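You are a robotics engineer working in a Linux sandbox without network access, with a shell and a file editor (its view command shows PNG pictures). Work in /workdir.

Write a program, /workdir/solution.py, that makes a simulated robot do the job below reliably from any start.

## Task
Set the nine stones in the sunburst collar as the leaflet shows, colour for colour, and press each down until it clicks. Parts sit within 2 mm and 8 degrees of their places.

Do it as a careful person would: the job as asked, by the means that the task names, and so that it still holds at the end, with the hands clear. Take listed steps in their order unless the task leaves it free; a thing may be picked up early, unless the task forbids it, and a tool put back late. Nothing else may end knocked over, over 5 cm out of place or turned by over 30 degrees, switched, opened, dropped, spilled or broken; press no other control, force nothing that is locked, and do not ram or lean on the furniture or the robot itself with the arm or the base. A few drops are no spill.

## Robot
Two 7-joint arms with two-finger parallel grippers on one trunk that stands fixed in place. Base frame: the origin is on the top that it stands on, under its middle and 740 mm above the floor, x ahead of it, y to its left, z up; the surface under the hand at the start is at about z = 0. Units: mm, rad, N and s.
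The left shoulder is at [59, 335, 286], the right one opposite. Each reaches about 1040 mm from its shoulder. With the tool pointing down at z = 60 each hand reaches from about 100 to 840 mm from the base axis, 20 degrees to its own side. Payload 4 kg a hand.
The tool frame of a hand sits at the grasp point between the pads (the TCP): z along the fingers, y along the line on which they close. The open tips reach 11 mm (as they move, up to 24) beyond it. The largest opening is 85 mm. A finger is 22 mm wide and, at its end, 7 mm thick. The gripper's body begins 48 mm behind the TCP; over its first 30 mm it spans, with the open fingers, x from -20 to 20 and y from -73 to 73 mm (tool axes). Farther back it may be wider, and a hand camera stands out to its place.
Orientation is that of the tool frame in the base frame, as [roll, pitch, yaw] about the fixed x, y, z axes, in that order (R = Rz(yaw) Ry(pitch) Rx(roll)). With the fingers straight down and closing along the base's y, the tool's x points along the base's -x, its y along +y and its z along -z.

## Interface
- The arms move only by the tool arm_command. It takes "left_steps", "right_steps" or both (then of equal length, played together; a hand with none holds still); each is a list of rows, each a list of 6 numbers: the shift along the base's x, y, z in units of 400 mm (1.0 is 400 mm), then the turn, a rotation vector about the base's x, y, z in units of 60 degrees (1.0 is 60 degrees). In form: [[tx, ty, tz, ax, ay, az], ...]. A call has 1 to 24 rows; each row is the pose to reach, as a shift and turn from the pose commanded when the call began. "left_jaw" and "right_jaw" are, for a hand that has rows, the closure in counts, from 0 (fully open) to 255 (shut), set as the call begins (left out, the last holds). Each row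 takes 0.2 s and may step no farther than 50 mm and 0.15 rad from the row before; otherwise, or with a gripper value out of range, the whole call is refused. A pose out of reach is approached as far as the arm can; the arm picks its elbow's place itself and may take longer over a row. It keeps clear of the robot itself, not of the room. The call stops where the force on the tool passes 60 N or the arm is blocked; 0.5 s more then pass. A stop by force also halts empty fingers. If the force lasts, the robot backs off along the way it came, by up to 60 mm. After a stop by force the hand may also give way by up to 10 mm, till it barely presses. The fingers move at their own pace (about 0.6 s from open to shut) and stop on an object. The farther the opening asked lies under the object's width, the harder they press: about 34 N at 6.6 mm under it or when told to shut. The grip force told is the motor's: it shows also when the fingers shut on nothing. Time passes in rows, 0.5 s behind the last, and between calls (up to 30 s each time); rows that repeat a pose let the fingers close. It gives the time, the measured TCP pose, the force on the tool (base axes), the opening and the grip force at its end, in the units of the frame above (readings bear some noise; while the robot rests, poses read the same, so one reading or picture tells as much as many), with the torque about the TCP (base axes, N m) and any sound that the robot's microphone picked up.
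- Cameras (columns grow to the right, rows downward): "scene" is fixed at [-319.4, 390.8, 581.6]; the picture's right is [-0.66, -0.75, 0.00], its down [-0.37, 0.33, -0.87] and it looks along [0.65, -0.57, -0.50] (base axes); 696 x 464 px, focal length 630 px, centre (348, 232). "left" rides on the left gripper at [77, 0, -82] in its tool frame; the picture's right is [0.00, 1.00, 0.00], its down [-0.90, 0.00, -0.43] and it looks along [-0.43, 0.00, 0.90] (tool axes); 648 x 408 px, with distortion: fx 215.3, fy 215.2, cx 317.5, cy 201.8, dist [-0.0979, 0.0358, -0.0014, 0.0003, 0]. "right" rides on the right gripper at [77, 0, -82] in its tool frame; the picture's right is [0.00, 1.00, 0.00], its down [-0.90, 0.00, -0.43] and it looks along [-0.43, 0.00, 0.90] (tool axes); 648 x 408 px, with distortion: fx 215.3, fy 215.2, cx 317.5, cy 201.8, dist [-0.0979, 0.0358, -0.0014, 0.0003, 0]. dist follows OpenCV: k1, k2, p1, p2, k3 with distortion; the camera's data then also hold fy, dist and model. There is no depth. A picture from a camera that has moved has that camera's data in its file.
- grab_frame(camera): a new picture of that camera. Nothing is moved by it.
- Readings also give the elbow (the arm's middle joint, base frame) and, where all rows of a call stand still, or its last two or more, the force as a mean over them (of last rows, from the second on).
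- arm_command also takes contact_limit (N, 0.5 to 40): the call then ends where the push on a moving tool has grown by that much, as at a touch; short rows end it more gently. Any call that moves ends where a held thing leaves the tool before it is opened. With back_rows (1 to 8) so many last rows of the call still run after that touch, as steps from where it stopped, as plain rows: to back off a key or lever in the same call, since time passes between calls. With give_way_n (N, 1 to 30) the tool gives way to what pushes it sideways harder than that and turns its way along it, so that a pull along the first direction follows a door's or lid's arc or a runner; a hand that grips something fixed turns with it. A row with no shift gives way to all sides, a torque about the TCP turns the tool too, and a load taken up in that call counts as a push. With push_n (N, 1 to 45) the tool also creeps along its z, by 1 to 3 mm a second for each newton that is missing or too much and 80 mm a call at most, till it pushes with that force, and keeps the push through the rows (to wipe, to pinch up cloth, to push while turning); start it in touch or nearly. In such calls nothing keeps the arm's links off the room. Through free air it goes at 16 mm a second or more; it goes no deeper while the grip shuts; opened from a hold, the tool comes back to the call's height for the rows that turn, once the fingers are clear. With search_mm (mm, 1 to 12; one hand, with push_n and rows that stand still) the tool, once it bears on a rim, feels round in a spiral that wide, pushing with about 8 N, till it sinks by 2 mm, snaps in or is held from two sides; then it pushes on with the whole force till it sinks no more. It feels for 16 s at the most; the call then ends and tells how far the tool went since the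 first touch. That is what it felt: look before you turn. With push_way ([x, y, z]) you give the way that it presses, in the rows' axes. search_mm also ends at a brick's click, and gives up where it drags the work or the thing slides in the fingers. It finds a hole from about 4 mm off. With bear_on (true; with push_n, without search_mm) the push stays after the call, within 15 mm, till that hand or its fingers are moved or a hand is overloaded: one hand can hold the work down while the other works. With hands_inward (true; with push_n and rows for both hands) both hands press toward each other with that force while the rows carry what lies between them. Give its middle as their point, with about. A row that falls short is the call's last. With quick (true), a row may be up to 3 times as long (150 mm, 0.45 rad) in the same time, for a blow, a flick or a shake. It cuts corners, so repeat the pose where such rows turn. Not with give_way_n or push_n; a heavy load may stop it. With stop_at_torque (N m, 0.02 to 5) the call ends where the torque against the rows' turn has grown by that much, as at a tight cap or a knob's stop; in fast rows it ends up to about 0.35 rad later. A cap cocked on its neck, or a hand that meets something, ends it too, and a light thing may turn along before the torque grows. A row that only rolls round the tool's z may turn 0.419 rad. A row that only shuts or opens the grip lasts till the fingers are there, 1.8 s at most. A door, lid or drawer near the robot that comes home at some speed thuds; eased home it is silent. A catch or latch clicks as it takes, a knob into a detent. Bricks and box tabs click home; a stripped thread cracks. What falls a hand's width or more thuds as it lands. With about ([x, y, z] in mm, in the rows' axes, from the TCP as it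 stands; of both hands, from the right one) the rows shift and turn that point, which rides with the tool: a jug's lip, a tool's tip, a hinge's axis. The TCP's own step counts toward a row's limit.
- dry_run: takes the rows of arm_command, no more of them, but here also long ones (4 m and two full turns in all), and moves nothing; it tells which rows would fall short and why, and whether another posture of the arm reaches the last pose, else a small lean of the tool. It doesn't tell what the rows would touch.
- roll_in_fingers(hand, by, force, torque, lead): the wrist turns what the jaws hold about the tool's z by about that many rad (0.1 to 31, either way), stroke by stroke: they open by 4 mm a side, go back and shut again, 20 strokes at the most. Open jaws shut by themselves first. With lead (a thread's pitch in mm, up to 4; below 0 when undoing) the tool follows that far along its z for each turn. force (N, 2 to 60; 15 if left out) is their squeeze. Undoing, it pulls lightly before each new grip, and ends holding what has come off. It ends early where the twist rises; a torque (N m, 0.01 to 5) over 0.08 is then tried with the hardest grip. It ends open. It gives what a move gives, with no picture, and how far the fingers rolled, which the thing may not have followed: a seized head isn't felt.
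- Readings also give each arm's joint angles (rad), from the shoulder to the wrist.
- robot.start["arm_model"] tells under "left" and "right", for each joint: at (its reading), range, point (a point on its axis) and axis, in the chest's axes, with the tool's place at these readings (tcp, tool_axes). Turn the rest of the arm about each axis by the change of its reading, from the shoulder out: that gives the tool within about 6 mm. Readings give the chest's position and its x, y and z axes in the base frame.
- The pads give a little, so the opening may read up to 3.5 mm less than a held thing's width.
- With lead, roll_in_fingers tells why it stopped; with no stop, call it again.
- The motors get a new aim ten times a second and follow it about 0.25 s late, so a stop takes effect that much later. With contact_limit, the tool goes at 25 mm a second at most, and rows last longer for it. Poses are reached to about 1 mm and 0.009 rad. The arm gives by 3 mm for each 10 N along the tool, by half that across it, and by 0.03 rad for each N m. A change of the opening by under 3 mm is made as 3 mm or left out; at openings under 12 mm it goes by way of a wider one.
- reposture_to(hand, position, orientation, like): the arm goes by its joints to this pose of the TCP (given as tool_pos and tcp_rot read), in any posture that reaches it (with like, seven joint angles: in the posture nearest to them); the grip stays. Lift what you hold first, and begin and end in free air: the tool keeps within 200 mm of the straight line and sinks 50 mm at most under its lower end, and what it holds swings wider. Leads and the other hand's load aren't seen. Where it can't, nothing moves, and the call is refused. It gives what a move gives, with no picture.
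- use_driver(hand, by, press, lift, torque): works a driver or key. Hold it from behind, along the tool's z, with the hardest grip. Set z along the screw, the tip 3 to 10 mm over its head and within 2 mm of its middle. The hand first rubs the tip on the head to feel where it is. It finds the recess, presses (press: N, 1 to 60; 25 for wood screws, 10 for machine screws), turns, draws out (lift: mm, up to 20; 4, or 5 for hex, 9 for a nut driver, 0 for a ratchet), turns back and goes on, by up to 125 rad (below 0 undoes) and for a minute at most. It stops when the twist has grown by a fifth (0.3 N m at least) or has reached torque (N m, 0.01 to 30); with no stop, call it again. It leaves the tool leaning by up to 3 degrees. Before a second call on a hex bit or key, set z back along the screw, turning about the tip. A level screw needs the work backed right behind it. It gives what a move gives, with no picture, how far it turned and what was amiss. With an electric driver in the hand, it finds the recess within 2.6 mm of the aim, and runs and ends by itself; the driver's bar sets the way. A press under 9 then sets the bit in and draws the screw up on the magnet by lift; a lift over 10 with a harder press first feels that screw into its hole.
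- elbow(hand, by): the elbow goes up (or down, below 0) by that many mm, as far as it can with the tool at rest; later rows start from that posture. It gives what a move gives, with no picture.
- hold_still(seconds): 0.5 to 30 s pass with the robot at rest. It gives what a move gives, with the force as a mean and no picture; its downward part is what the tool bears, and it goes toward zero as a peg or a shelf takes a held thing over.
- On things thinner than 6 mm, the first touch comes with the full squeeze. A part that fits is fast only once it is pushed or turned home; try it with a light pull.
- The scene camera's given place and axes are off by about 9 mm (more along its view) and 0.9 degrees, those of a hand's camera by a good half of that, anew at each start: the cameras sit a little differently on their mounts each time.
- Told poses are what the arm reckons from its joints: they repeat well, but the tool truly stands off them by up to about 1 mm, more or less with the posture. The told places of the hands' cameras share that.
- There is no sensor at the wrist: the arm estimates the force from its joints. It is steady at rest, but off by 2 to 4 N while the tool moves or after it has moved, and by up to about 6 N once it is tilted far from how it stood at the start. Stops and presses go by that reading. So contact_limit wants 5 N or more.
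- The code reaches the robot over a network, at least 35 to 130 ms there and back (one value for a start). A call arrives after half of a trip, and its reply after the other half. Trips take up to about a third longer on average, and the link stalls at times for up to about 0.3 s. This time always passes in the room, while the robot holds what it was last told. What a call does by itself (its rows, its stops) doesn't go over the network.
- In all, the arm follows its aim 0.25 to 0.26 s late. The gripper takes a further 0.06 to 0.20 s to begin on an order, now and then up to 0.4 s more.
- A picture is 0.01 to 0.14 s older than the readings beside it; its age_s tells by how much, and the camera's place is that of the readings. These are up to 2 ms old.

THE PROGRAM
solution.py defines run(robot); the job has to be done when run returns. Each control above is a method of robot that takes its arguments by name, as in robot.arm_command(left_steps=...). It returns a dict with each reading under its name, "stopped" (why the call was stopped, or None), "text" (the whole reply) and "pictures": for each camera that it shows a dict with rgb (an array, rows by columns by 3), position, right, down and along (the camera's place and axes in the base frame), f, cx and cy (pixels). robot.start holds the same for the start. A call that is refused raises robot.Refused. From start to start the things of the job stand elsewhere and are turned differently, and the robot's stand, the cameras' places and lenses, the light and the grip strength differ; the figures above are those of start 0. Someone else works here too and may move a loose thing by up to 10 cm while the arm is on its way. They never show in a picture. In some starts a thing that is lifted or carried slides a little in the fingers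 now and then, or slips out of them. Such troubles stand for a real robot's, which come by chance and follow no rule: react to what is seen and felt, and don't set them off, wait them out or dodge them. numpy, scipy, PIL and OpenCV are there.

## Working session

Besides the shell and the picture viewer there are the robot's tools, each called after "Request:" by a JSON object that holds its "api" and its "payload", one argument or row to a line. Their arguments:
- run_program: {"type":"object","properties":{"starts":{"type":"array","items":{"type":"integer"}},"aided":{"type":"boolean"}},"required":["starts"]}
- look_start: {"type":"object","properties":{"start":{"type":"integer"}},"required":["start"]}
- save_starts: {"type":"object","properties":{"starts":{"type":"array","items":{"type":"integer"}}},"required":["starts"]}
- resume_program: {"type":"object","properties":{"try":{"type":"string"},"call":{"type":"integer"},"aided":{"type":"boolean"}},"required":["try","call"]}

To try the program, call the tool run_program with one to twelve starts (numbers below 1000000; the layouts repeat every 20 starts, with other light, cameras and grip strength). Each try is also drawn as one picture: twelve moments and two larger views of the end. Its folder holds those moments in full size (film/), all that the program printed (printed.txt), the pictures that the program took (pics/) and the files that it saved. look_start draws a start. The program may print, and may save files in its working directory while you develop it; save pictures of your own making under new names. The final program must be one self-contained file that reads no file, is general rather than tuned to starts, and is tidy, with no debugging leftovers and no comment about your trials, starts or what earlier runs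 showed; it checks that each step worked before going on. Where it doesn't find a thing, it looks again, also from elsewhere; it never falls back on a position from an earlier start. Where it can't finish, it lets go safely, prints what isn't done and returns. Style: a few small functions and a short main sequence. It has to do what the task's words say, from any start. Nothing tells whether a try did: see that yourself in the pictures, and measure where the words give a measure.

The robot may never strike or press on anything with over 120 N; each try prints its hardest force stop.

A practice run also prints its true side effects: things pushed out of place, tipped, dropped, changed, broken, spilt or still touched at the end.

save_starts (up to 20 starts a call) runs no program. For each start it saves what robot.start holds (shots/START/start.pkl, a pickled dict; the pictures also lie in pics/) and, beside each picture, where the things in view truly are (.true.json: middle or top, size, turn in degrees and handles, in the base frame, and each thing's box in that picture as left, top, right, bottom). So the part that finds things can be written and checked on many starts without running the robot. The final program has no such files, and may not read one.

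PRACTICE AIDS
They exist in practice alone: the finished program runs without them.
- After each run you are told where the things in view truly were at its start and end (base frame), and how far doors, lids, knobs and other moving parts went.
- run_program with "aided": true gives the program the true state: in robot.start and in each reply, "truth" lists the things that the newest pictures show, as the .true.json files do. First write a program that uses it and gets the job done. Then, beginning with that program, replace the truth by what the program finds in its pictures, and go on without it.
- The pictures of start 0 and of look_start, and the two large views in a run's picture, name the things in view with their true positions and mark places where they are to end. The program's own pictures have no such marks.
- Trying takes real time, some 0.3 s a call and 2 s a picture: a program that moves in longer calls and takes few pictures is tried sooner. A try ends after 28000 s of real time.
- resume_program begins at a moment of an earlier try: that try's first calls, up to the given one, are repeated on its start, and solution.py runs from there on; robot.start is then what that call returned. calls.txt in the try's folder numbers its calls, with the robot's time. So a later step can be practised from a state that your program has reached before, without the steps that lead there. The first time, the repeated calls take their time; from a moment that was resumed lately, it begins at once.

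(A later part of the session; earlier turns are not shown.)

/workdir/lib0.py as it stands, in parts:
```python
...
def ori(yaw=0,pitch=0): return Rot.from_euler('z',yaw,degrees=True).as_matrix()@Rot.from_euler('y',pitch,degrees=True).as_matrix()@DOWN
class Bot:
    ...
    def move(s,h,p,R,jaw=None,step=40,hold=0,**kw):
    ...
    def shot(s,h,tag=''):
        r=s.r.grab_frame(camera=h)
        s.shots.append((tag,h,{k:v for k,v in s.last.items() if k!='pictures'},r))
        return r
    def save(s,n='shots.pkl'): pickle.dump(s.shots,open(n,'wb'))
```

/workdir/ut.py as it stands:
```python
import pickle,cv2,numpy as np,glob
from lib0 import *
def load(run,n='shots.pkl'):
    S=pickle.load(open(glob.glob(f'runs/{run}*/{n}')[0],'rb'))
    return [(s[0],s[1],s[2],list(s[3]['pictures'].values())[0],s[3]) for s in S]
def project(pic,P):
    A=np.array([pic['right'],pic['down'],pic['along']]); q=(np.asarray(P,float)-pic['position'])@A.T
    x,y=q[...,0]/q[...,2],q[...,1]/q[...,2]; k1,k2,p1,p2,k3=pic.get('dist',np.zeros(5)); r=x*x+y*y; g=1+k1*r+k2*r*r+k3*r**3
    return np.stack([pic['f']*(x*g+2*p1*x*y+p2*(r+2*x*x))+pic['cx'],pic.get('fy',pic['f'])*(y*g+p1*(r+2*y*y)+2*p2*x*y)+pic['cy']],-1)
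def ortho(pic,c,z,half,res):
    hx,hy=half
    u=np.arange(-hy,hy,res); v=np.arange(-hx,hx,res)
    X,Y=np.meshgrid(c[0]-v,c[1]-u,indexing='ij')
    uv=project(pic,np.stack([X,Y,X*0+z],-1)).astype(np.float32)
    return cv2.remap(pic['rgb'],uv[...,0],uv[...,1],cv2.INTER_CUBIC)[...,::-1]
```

View /workdir/v/a.png

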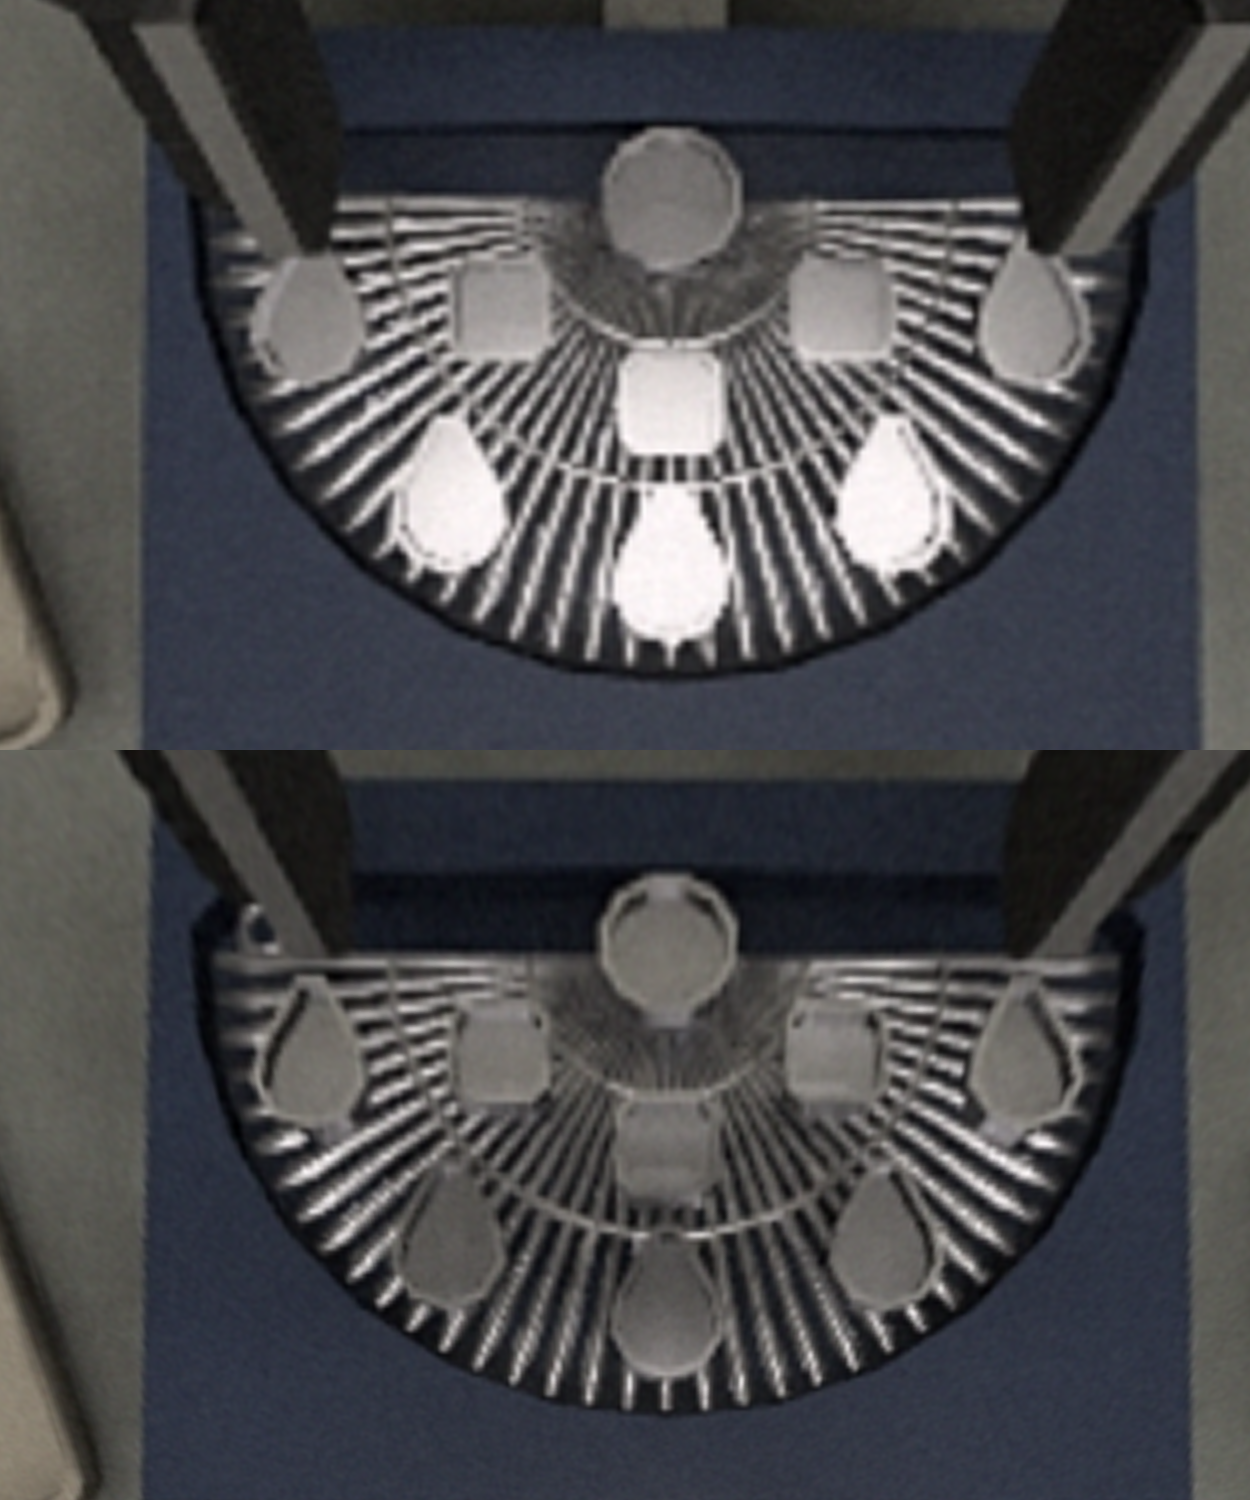

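View /workdir/v/b.png

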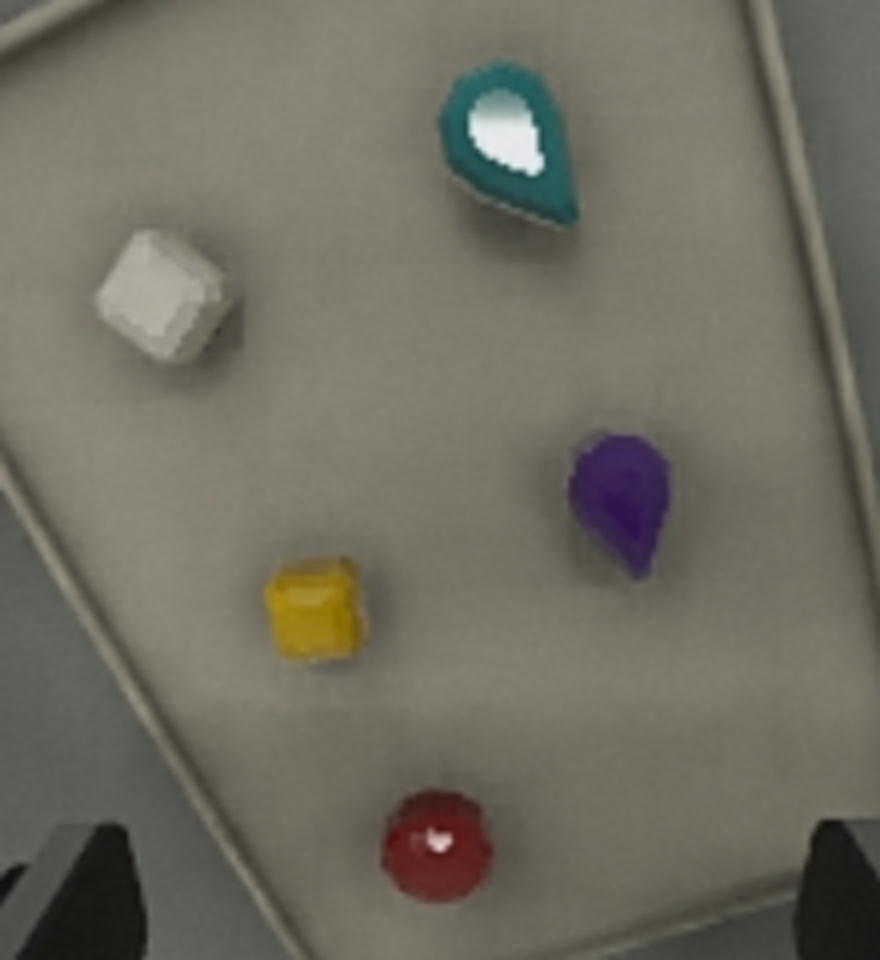

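View /workdir/runs/003_start0/film.png

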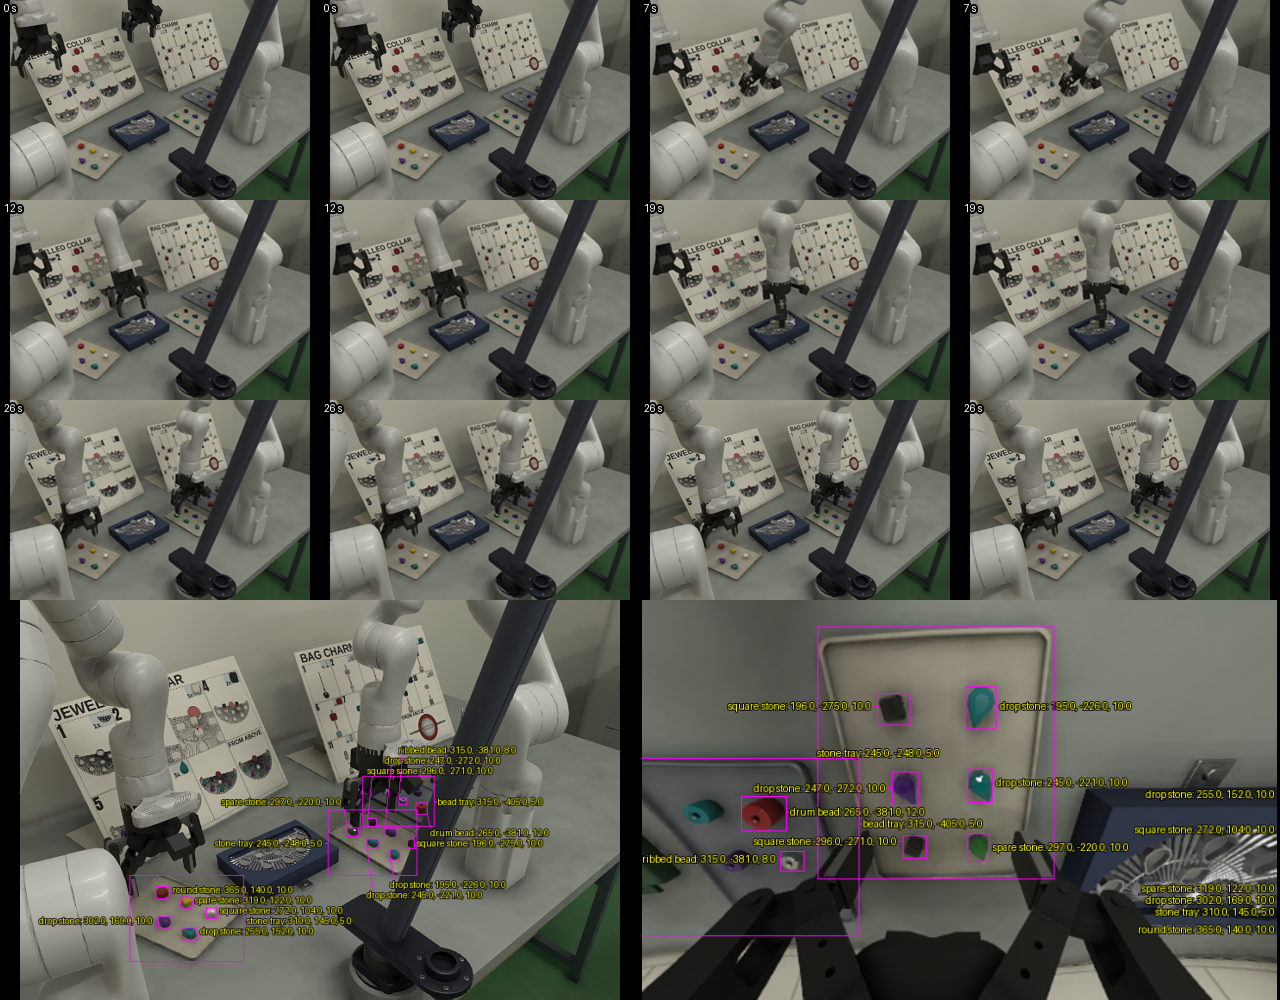

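```bash
cd /workdir; cat lib0.py > solution.py; cat >> solution.py <<'E'
def campose(c,yaw,pitch):
    R=ori(yaw,pitch); return np.array(c)-R@np.array([77,0,-82.]),R
def run(robot):
    b=Bot(robot)
    b.move('left',[350,420,250],ori())
    b.move('right',[300,-55,150],ori(45,0))
    for c,y,p in [((290,-110,100),90,-30),((300,-100,75),90,-45),((300,-60,70),90,-45),((300,-20,70),90,-45),((270,55,60),90,-55),((270,60,40),90,-62),((255,75,45),90,-62),((255,100,45),90,-62),((300,120,45),90,-62),((350,90,42),90,-62),((300,0,120),90,-20)]:
        b.move('right',*campose(c,y,p)); b.shot('right','side')
    b.move('right',[300,-55,150],ori(45,0))
    for c,y,p in [((250,-55,90),0,-30),((285,-55,85),0,-35)]:
        b.move('right',*campose(c,y,p)); b.shot('right','side')
    b.move('right',[300,-55,150],ori(0,0))
    for y in (0,90,180,240,180,90,0,-60):
        if abs(y-getattr(b,'y',0))>0: b.move('right',[311,-55,80],ori(-y,0))
        else: b.move('right',[311,-55,80],ori(0,0))
        b.y=y
        b.shot('right','ring'); print(b.last['text'].split('\n')[-3])
    b.move('right',[300,-55,100],ori(0,0))
    b.move('right',[190,-55,60],ori(0,0))
    for jaw in (255,215,180,128,0):
        b.move('right',[190,-55,32],ori(0,0),jaw=jaw,hold=3)
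        b.move('right',[190,-55,5],ori(0,0),contact_limit=6)
        print(b.last['text'])
        b.move('right',[190,-55,32],ori(0,0))
    b.save()
E
```

```text
(no output)
```

Request:
{"api": "run_program", "payload": {
  "starts": [0]
}}

```text
start 0: the program ran to its end; ended at 71 s after 63 calls; force stops 0; side effects: none; picture: runs/004_start0/film.png
truly, at the start (base frame, mm): round stone middle [365.0, 140.0, 10.0], turned -96.0 degrees; square stone middle [296.0, -271.0, 10.0], turned -115.0 degrees; square stone middle [272.0, 104.0, 10.0], turned -39.0 degrees; square stone middle [196.0, -275.0, 10.0], turned -79.0 degrees; drop stone middle [195.0, -226.0, 10.0], turned -104.0 degrees; drop stone middle [302.0, 169.0, 10.0], turned -73.0 degrees; drop stone middle [245.0, -221.0, 10.0], turned -59.0 degrees; drop stone middle [247.0, -272.0, 10.0], turned -64.0 degrees; drop stone middle [255.0, 152.0, 10.0], turned -48.0 degrees; spare stone middle [319.0, 122.0, 10.0], turned -84.0 degrees; stone tray middle [310.0, 145.0, 5.0], turned -69.0 degrees; collar leaflet middle [590.0, -22.0, 133.0], turned -80.0 degrees; sunburst collar middle [311.0, -55.0, 27.0], turned -90.0 degrees; spare stone middle [297.0, -220.0, 10.0], turned -68.0 degrees; stone tray middle [245.0, -248.0, 5.0], turned -88.0 degrees; spare bead middle [365.0, -381.0, 11.0], turned -90.0 degrees
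truly, at the end (base frame, mm): round stone middle [365.0, 140.0, 10.0], turned -96.0 degrees; square stone middle [296.0, -271.0, 10.0], turned -115.0 degrees; square stone middle [272.0, 104.0, 10.0], turned -39.0 degrees; square stone middle [196.0, -275.0, 10.0], turned -79.0 degrees; drop stone middle [195.0, -226.0, 10.0], turned -104.0 degrees; drop stone middle [302.0, 169.0, 10.0], turned -73.0 degrees; drop stone middle [245.0, -221.0, 10.0], turned -59.0 degrees; drop stone middle [247.0, -272.0, 10.0], turned -64.0 degrees; drop stone middle [255.0, 152.0, 10.0], turned -48.0 degrees; sunburst collar middle [311.0, -55.0, 27.0], turned -90.0 degrees; spare stone middle [297.0, -220.0, 10.0], turned -68.0 degrees; stone tray middle [245.0, -248.0, 5.0], turned -88.0 degrees; spare stone middle [319.0, 122.0, 10.0], turned -84.0 degrees; stone tray middle [310.0, 145.0, 5.0], turned -69.0 degrees; polishing cloth middle [208.0, 603.0, 16.0], its own corners [[124.0, 637.0, 1.0], [104.0, 555.0, 2.0], [274.0, 605.0, 1.0], [245.0, 728.0, 1.0]], 32% lying open; drum bead middle [265.0, -381.0, 12.0], turned -90.0 degrees
long as the tool got t 65.6 []
t: 65.6
left_tool_pos: [350.1, 420.0, 249.8]
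left_tcp_rot: [3.142, 0.002, 3.14]
left_contact_force: [0.2, -0.5, -0.3]
left_wrist_torque: [-0.01, -0.1, 0.1]
left_gripper_width: 85.0
left_grip_force: 0.1
left_joint angles: [-1.442, 0.304, -1.391, 1.969, 0.33, 1.136, 3.061]
left_elbow: [65.0, 450.1, 688.9]
right_tool_pos: [189.8, -55.2, 21.8]
right_tcp_rot: [-3.142, 0.0, -3.14]
right_contact_force: [-1.8, 0.0, 2.3]
right_wrist_torque: [-0.03, -0.13, -0.13]
right_gripper_width: 42.9
right_grip_force: 0.1
right_joint angles: [1.834, 0.815, 1.031, 2.351, 1.916, -0.726, 0.145]
right_elbow: [-12.0, -29.1, 570.0]
right joints allow a turn about the tool's z of: [0.349, -4.014]
chest position: [0.0, 0.0, 285.7]
chest axes: [[1.0, 0.0, 0.0], [0.0, 1.0, 0.0], [0.0, 0.0, 1.0]]
stopped in row 1 (right hand): the force on the tool changed by as much as was asked; the commanded pose now lies on the row's line, as far along as the tool got
move right [190 -55  32] err [-0.3 -0.2 -0.3] [0.0036 0.     0.0036] w 42.9 F [-2.7, 1.2, 0.3] None t 66.4 []
move right [190 -55  32] err [0.5 0.1 0.6] [-0.0056  0.     -0.0036] w 85.0 F [-2.0, 0.8, 2.6] None t 67.8 []
move right [190 -55   5] err [ 0.  -0.1  5.5] [-0.0036  0.     -0.0036] w 85.0 F [-1.2, 1.2, 4.3] stopped in row 1 (right hand): the force on the tool changed by as much as was asked; the commanded pose now lies on the row's line, as far along as the tool got t 69.7 []
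t: 69.7
left_tool_pos: [350.1, 420.0, 249.8]
left_tcp_rot: [3.142, 0.002, 3.14]
left_contact_force: [0.3, -0.5, -0.4]
left_wrist_torque: [-0.02, -0.08, 0.1]
left_gripper_width: 85.0
left_grip_force: 0.1
left_joint angles: [-1.442, 0.304, -1.391, 1.969, 0.33, 1.136, 3.061]
left_elbow: [65.0, 450.1, 688.9]
right_tool_pos: [190.0, -55.1, 10.5]
right_tcp_rot: [-3.138, 0.0, 3.138]
right_contact_force: [-1.2, 1.2, 4.3]
right_wrist_torque: [-0.36, -0.1, 0.02]
right_gripper_width: 85.0
right_grip_force: 0.1
right_joint angles: [1.806, 0.836, 0.984, 2.351, 1.871, -0.702, 0.168]
right_elbow: [-6.0, -20.8, 564.0]
right joints allow a turn about the tool's z of: [0.524, -4.014]
chest position: [0.0, 0.0, 285.7]
chest axes: [[1.0, 0.0, 0.0], [0.0, 1.0, 0.0], [0.0, 0.0, 1.0]]
stopped in row 1 (right hand): the force on the tool changed by as much as was asked; the commanded pose now lies on the row's line, as far along as the tool got
move right [190 -55  32] err [0.  0.  0.8] [0.0056 0.003  0.0036] w 85.0 F [-1.7, 2.9, 2.5] None t 70.5 []
```

```bash
cd /workdir; grep -E "^move|allow" runs/004_start0/printed.txt | cut -c1-150; python3 - <<'E'
from ut import *
S=load('004')
ims=[s[3]['rgb'][...,::-1] for s in S]
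cv2.imwrite('v/a.png',np.vstack([np.hstack([cv2.rotate(ims[i],cv2.ROTATE_180) for i in r]) for r in ((0,1),(2,3),(11,12))]))
cv2.imwrite('v/b.png',np.vstack([np.hstack([cv2.rotate(ims[i],cv2.ROTATE_180) for i in r]) for r in ((4,5),(6,7),(8,9))]))
E
```

```text
move left [350 420 250] err [ 0.5  0.2 -0.1] [-0.0056 -0.003  -0.0036] w 85.0 F [-0.2, -0.9, 0.3] None t 2.4 []
move right [300 -55 150] err [-0.8 -0.1 -0.6] [-0.0025  0.0003  0.0012] w 85.0 F [-1.7, 1.9, -0.4] None t 4.4 []
move right [290.   -2.3  67.5] err [0.7  0.32 0.11] [ 0.0034  0.004  -0.0049] w 85.0 F [-0.7, 3.7, 2.3] None t 6.5 []
move right [300.   12.4  71.5] err [0.1  0.67 0.24] [-0.0014 -0.0025  0.0063] w 85.0 F [-3.3, 3.0, 1.0] None t 8.0 []
move right [300.   52.4  66.5] err [-0.2  -1.23  0.24] [-0.0004 -0.0011 -0.0033] w 85.0 F [-3.6, 0.6, 2.9] None t 8.9 []
move right [300.   92.4  66.5] err [ 0.    1.17 -0.16] [-0.0014 -0.0011 -0.0033] w 85.0 F [-2.3, 1.8, 0.7] None t 10.1 []
move right [270.  166.3  76. ] err [ 0.1  -0.34  0.46] [-0.0019  0.0009  0.0071] w 85.0 F [-2.2, 2.6, 0.5] None t 11.2 []
move right [270.  168.6  69.5] err [-0.2  -0.75  0.51] [ 0.0039  0.0007 -0.0058] w 85.0 F [-2.5, 3.6, 1.5] None t 12.2 []
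move right [255.  183.6  74.5] err [ 0.7   0.75 -0.79] [0.0039 0.0017 0.003 ] w 85.0 F [-1.8, 1.4, -0.3] None t 13.1 []
move right [255.  208.6  74.5] err [-0.6   0.05  0.91] [-0.0031 -0.0017 -0.0014] w 85.0 F [-2.3, 0.5, 1.0] None t 14.1 []
move right [300.  228.6  74.5] err [ 0.1   0.05 -0.69] [-0.0021 -0.0008  0.0004] w 85.0 F [-4.5, 3.9, 1.8] None t 15.3 []
move right [350.  198.6  71.5] err [-0.2  -0.75  0.11] [-0.0001  0.0003  0.0023] w 85.0 F [-3.4, 3.4, 1.3] None t 16.4 []
move right [300.  100.4  69.3] err [0.5  0.5  0.32] [ 0.0019 -0.0043 -0.0038] w 85.0 F [-0.7, 3.5, 0.4] None t 18.4 []
move right [300 -55 150] err [-0.6 -0.1 -0.4] [0.004  0.0011 0.0012] w 85.0 F [-2.5, -0.1, 0.2] None t 20.6 []
move right [357.7 -55.   57.5] err [ 0.32  0.2  -0.09] [0.0014 0.0016 0.0002] w 85.0 F [-1.1, 3.2, 1.9] None t 23.2 []
move right [395.1 -55.   62. ] err [ 0.19 -0.7   0.21] [-0.0013  0.0019 -0.0003] w 85.0 F [-2.1, 1.3, 1.8] None t 24.1 []
move right [300 -55 150] err [ 0.1  0.9 -0.8] [-0.0016 -0.003  -0.0006] w 85.0 F [-0.7, 0.4, 1.2] None t 27.1 []
move right [311 -55  80] err [-0.4 -0.4  0.4] [ 0.0016  0.005  -0.0006] w 85.0 F [-2.0, 2.9, 0.4] None t 28.2 []
right joints allow a turn about the tool's z of: [3.491, -3.665]
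move right [311 -55  80] err [ 0.   0.8 -0.4] [-0.005   0.0006  0.0002] w 85.0 F [-2.6, 0.5, 1.0] None t 31.4 []
right joints allow a turn about the tool's z of: [1.92, -5.236]
move right [311 -55  80] err [ 0.   0.1 -0.3] [-0.0056 -0.002  -0.    ] w 85.0 F [-0.6, 2.3, 1.9] None t 34.5 []
right joints allow a turn about the tool's z of: [0.349, -6.283]
move right [311 -55  80] err [-0.1 -0.6  1.2] [-0.0025 -0.0018  0.5832] w 85.0 F [-4.5, 2.4, 1.0] None t 37.5 []
right joints allow a turn about the tool's z of: [0.0, -6.283]
move right [311 -55  80] err [-0.3 -0.5  0.1] [0.0016 0.004  0.004 ] w 85.0 F [-2.7, 1.1, 2.7] None t 39.0 []
right joints allow a turn about the tool's z of: [0.349, -6.283]
move right [311 -55  80] err [-0.1 -0.4  0.1] [ 0.005   0.0046 -0.0038] w 85.0 F [-2.2, -0.7, 2.5] None t 42.1 []
right joints allow a turn about the tool's z of: [1.92, -5.236]
move right [311 -55  80] err [ 0.6  0.3 -0.7] [ 0.0016 -0.004   0.0036] w 85.0 F [-1.8, 1.8, 1.6] None t 45.3 []
right joints allow a turn about the tool's z of: [3.491, -3.665]
move right [311 -55  80] err [ 0.2 -0.1  0.4] [ 0.0035  0.0021 -0.0066] w 85.0 F [-1.3, -0.7, 1.8] None t 47.7 []
right joints allow a turn about the tool's z of: [4.538, -2.618]
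move right [300 -55 100] err [0.  0.  0.3] [0.0016 0.002  0.0006] w 85.0 F [-1.3, 1.0, 0.1] None t 50.0 []
move right [190 -55  60] err [-0.5 -0.2 -0.1] [-0.0036 -0.      0.0036] w 85.0 F [-2.7, 2.4, 1.6] None t 52.2 []
move right [190 -55  32] err [-0.2 -0.1 -0.5] [ 0.0006 -0.     -0.0056] w 0.0 F [-2.8, 1.5, 0.5] None t 53.6 []
move right [190 -55   5] err [-0.4  0.4 18.5] [-0.0004 -0.      0.0036] w 0.0 F [-2.3, 3.0, 0.5] stopped in row 1 (right hand): the force on the tool 
right joints allow a turn about the tool's z of: [0.175, -4.014]
move right [190 -55  32] err [1.  0.  0.6] [ 0.0004 -0.     -0.0056] w 0.0 F [-2.8, 3.0, -1.0] None t 55.8 []
move right [190 -55  32] err [-0.4 -0.2 -0.8] [0.0006 0.     0.0036] w 12.9 F [-1.4, 3.4, -0.4] None t 57.2 []
move right [190 -55   5] err [ 0.4 -0.4 19.1] [-0.0016 -0.      0.0036] w 12.9 F [-1.8, 2.8, 0.3] stopped in row 1 (right hand): the force on the tool
right joints allow a turn about the tool's z of: [0.175, -4.014]
move right [190 -55  32] err [-0.7  0.2  0.2] [-0.0006  0.     -0.0056] w 12.9 F [-1.9, 2.2, -0.4] None t 59.3 []
move right [190 -55  32] err [-0.2  0.  -0.2] [-0.0004 -0.      0.0036] w 25.0 F [-1.9, 0.8, 0.0] None t 60.7 []
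move right [190 -55   5] err [ 0.4  0.1 18.5] [-0.0004 -0.      0.0036] w 25.0 F [-2.2, 0.1, 0.2] stopped in row 1 (right hand): the force on the tool
right joints allow a turn about the tool's z of: [0.175, -4.014]
move right [190 -55  32] err [-0.3  0.7 -0.2] [ 0.0016 -0.     -0.0016] w 25.0 F [-1.9, 0.7, -1.3] None t 62.8 []
move right [190 -55  32] err [-0.1 -0.8  0. ] [ 0.0016 -0.     -0.0056] w 42.9 F [-2.1, 0.9, -1.2] None t 64.2 []
move right [190 -55   5] err [-0.2 -0.2 16.8] [0.0004 0.     0.0016] w 42.9 F [-1.8, 0.0, 2.3] stopped in row 1 (right hand): the force on the tool ch
right joints allow a turn about the tool's z of: [0.349, -4.014]
move right [190 -55  32] err [-0.3 -0.2 -0.3] [0.0036 0.     0.0036] w 42.9 F [-2.7, 1.2, 0.3] None t 66.4 []
move right [190 -55  32] err [0.5 0.1 0.6] [-0.0056  0.     -0.0036] w 85.0 F [-2.0, 0.8, 2.6] None t 67.8 []
move right [190 -55   5] err [ 0.  -0.1  5.5] [-0.0036  0.     -0.0036] w 85.0 F [-1.2, 1.2, 4.3] stopped in row 1 (right hand): the force on the tool
right joints allow a turn about the tool's z of: [0.524, -4.014]
move right [190 -55  32] err [0.  0.  0.8] [0.0056 0.003  0.0036] w 85.0 F [-1.7, 2.9, 2.5] None t 70.5 []
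```

View /workdir/v/a.png

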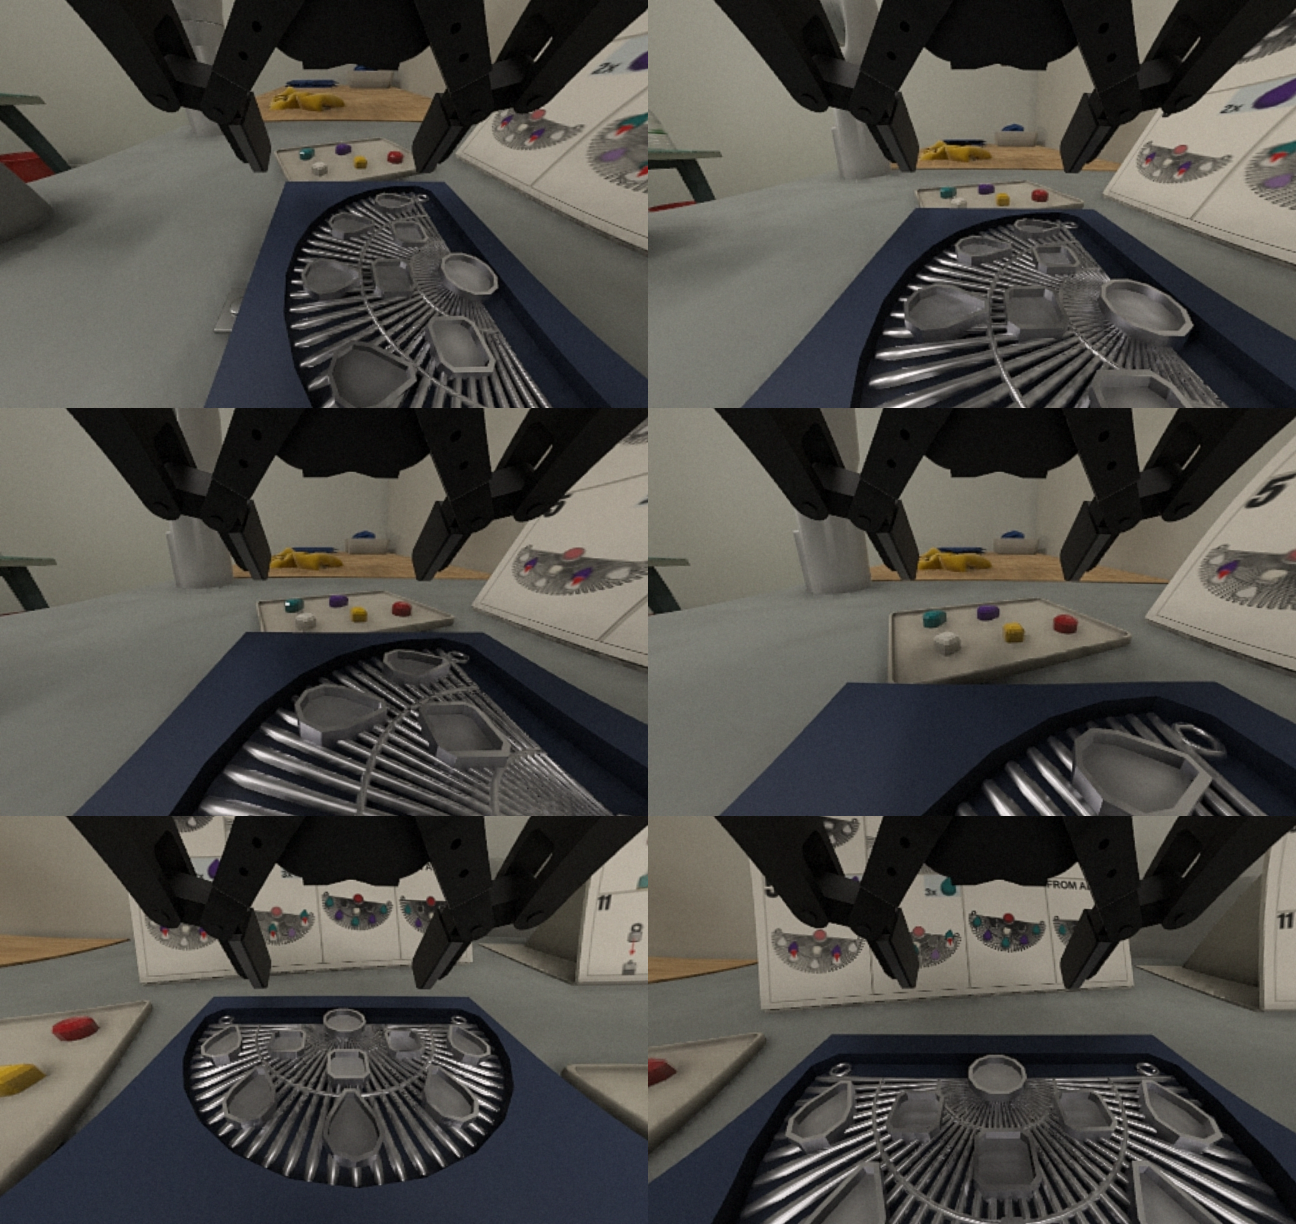

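View /workdir/v/b.png

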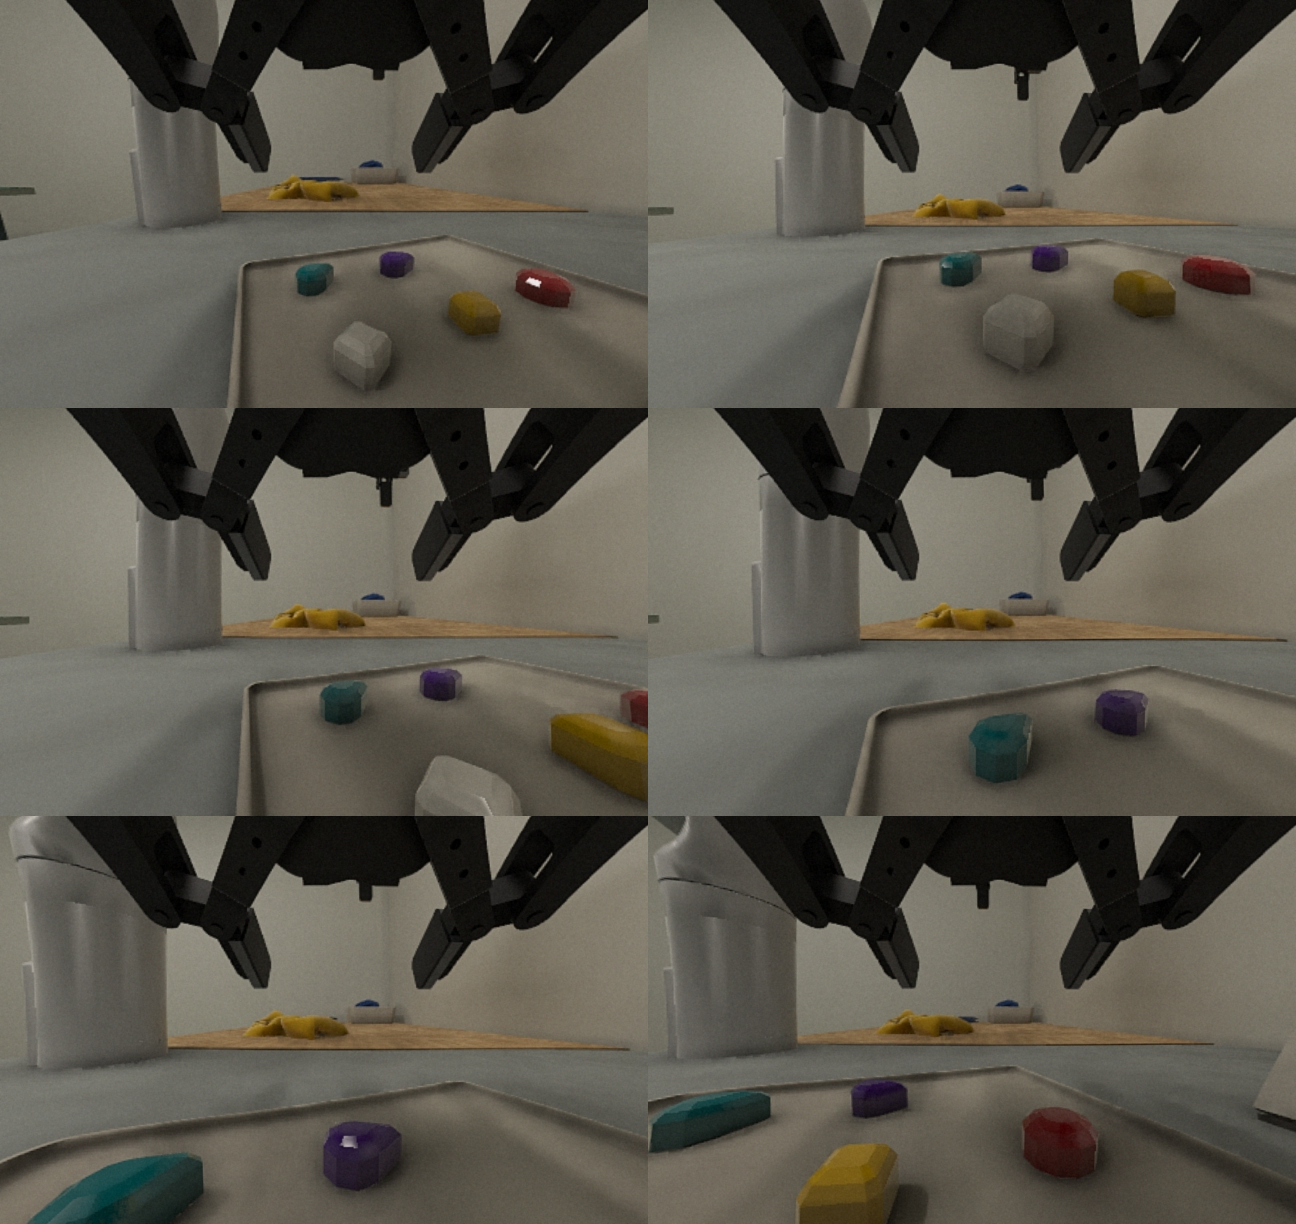

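```bash
cd /workdir; python3 - <<'E'
from ut import *
S=load('004')
ims=[ortho(s[3],(311,-55),30,(80,105),0.4) for s in S]
cv2.imwrite('v/a.png',np.vstack([np.hstack([ims[i] for i in r]) for r in ((13,14,15),(16,20,10),(0,11,12))]))
E
```

```text
(no output)
```

View /workdir/v/a.png

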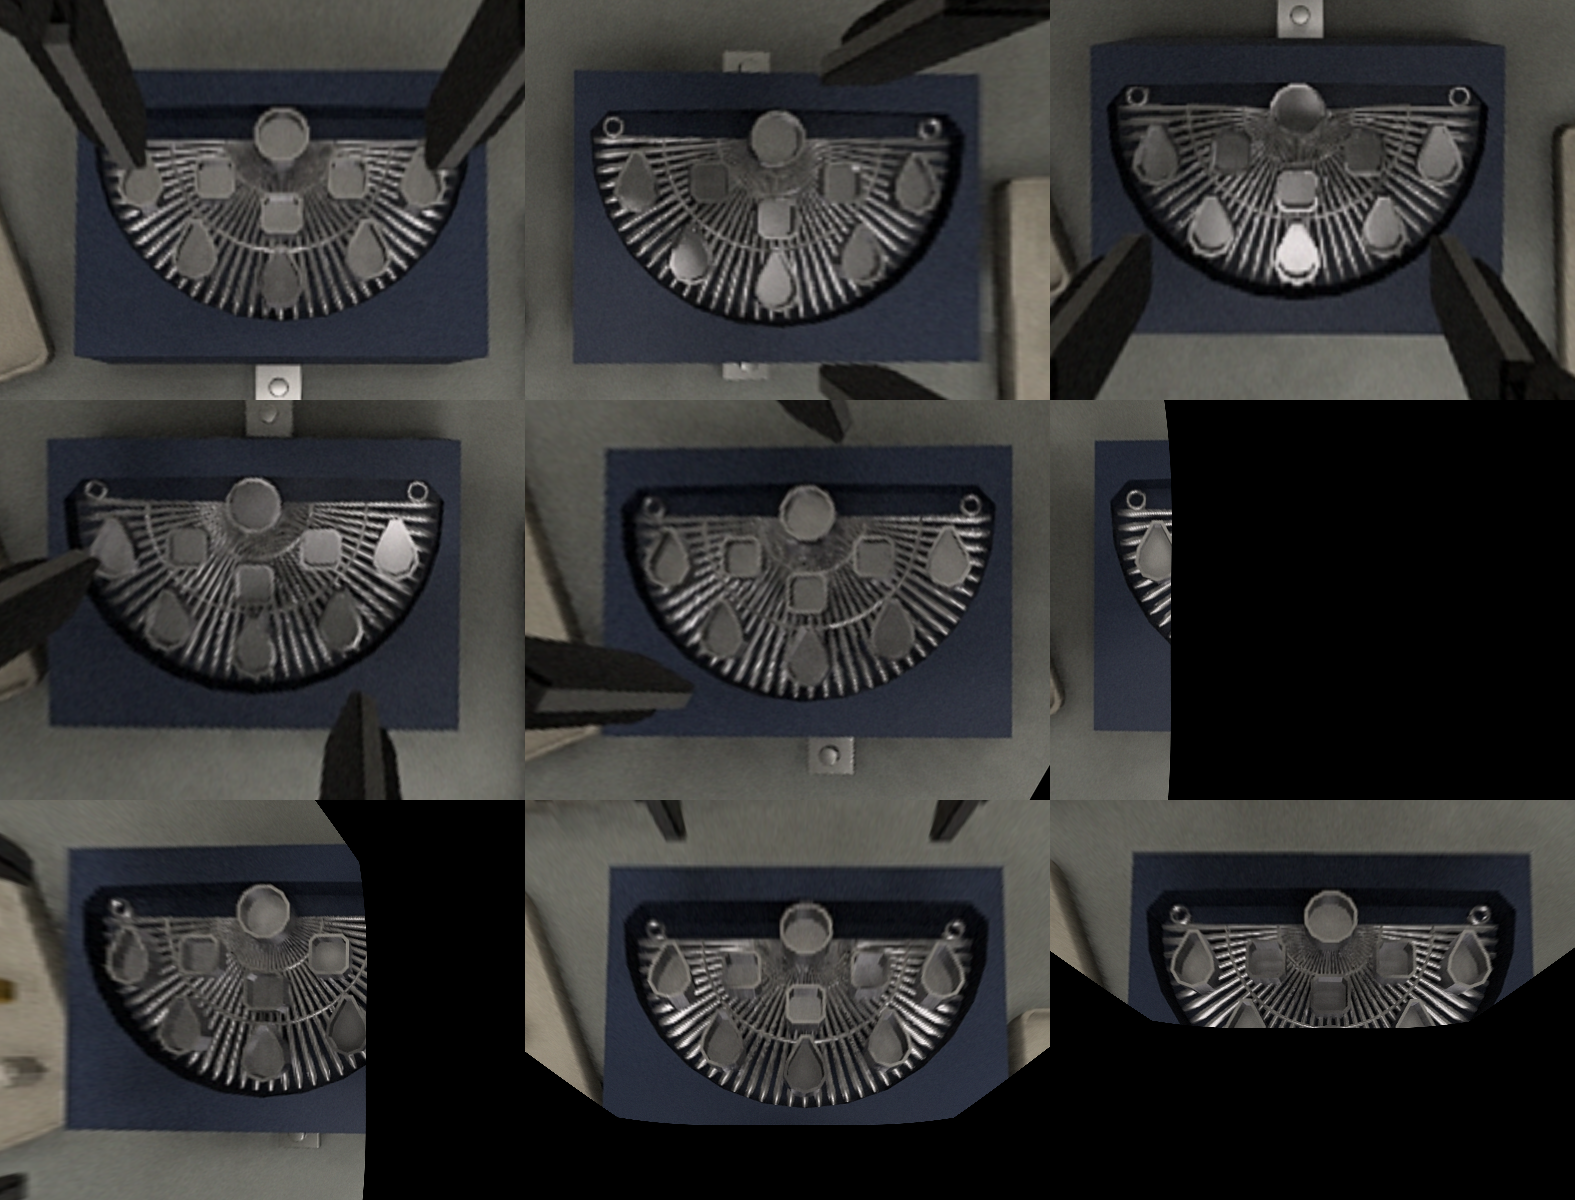

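```bash
cd /workdir; cat > ba0.py <<'E'
from ut import *
from scipy.optimize import least_squares
S=load('004')
N=['TL','TR','BL','BR','hub','r1','r2']
obs={13:((0,0),[None,None,(75,356),(489,358),(281,133),None,None]),
14:((525,0),[(574,70),(979,74),(573,362),(980,361),(778,139),(613,126),(930,128)]),
15:((1050,0),[(1091,45),(1505,46),None,None,(1297,110),(1137,96),(1460,96)]),
16:((0,400),[(48,439),(461,441),(50,727),(458,731),(254,505),(96,490),(417,492)]),
20:((525,400),[(607,450),(1012,445),(602,736),(1012,738),(807,513),(654,506),(971,506)]),
11:((525,800),[(611,868),(1002,867),None,None,(806,928),(654,929),(956,929)]),
12:((1050,800),[(1134,853),(1530,853),None,None,(1331,915),(1180,915),(1478,915)]),
0:((0,800),[(69,849),None,(64,1128),None,(264,911),(121,908),None])}
O=[]
for i,(o,L) in obs.items():
    for k,p in enumerate(L):
        if p: O.append((i,k,project(S[i][3],[311+80-(p[1]-o[1])*.4,-55+105-(p[0]-o[0])*.4,30])))
def fix(pic,m):
    A=np.array([pic['right'],pic['down'],pic['along']])
    B=Rot.from_rotvec(m[3:]).as_matrix().T@A
    return dict(pic,position=pic['position']+m[:3]@A,right=B[0],down=B[1],along=B[2])
def res(x):
    P=x[6:].reshape(-1,3)
    return np.concatenate([project(fix(S[i][3],x[:6]),P[k])-uv for i,k,uv in O])
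if __name__=='__main__':
    x0=np.r_[np.zeros(6),np.array([[365,27,30],[365,-137,30],[250,27,30],[250,-137,30],[340,-55,30],[345,10,27],[345,-120,27]]).ravel()]
    r=least_squares(res,x0); print(r.x[:6].round(4)); print(r.x[6:].reshape(-1,3).round(1)); print(np.std(r.fun))
    np.save('m0.npy',r.x[:6])
E
python3 ba0.py
```

```text
[ 7.0241e+00  3.0730e-01 -8.5217e+00 -1.6900e-02  6.0000e-04  1.7000e-03]
[[ 373.3   31.8   29.7]
 [ 372.3 -143.8   30.1]
 [ 249.2   32.3   30.1]
 [ 247.9 -143.4   30.2]
 [ 344.9  -56.    29.6]
 [ 350.4   15.1   25.4]
 [ 349.7 -126.5   25.6]]
0.44308220269893966
```

```bash
cd /workdir; python3 - <<'E'
from ba0 import *
m=np.load('m0.npy')
S3=load('003')
pics=[fix(S[i][3],m) for i in (13,14,15,16,17,18,19,20,11)]+[fix(S3[i][3],m) for i in (6,7,10)]
ims=[ortho(p,(311,-55.8),29.8,(66,92),0.125).astype(np.float32) for p in pics]
g=[cv2.GaussianBlur(i.mean(2),(0,0),1) for i in ims]
med=np.median(ims,0)
cv2.imwrite('v/a.png',np.clip(med*1.8,0,255))
a=ortho(fix(S[12][3],m),(326,-55.8),29.8,(36,80),0.1)
cv2.imwrite('v/b.png',np.clip(a*1.8,0,255))
E
```

```text
[ WARN:0@2.459] global loadsave.cpp:1063 imwrite_ Unsupported depth image for selected encoder is fallbacked to CV_8U.
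```

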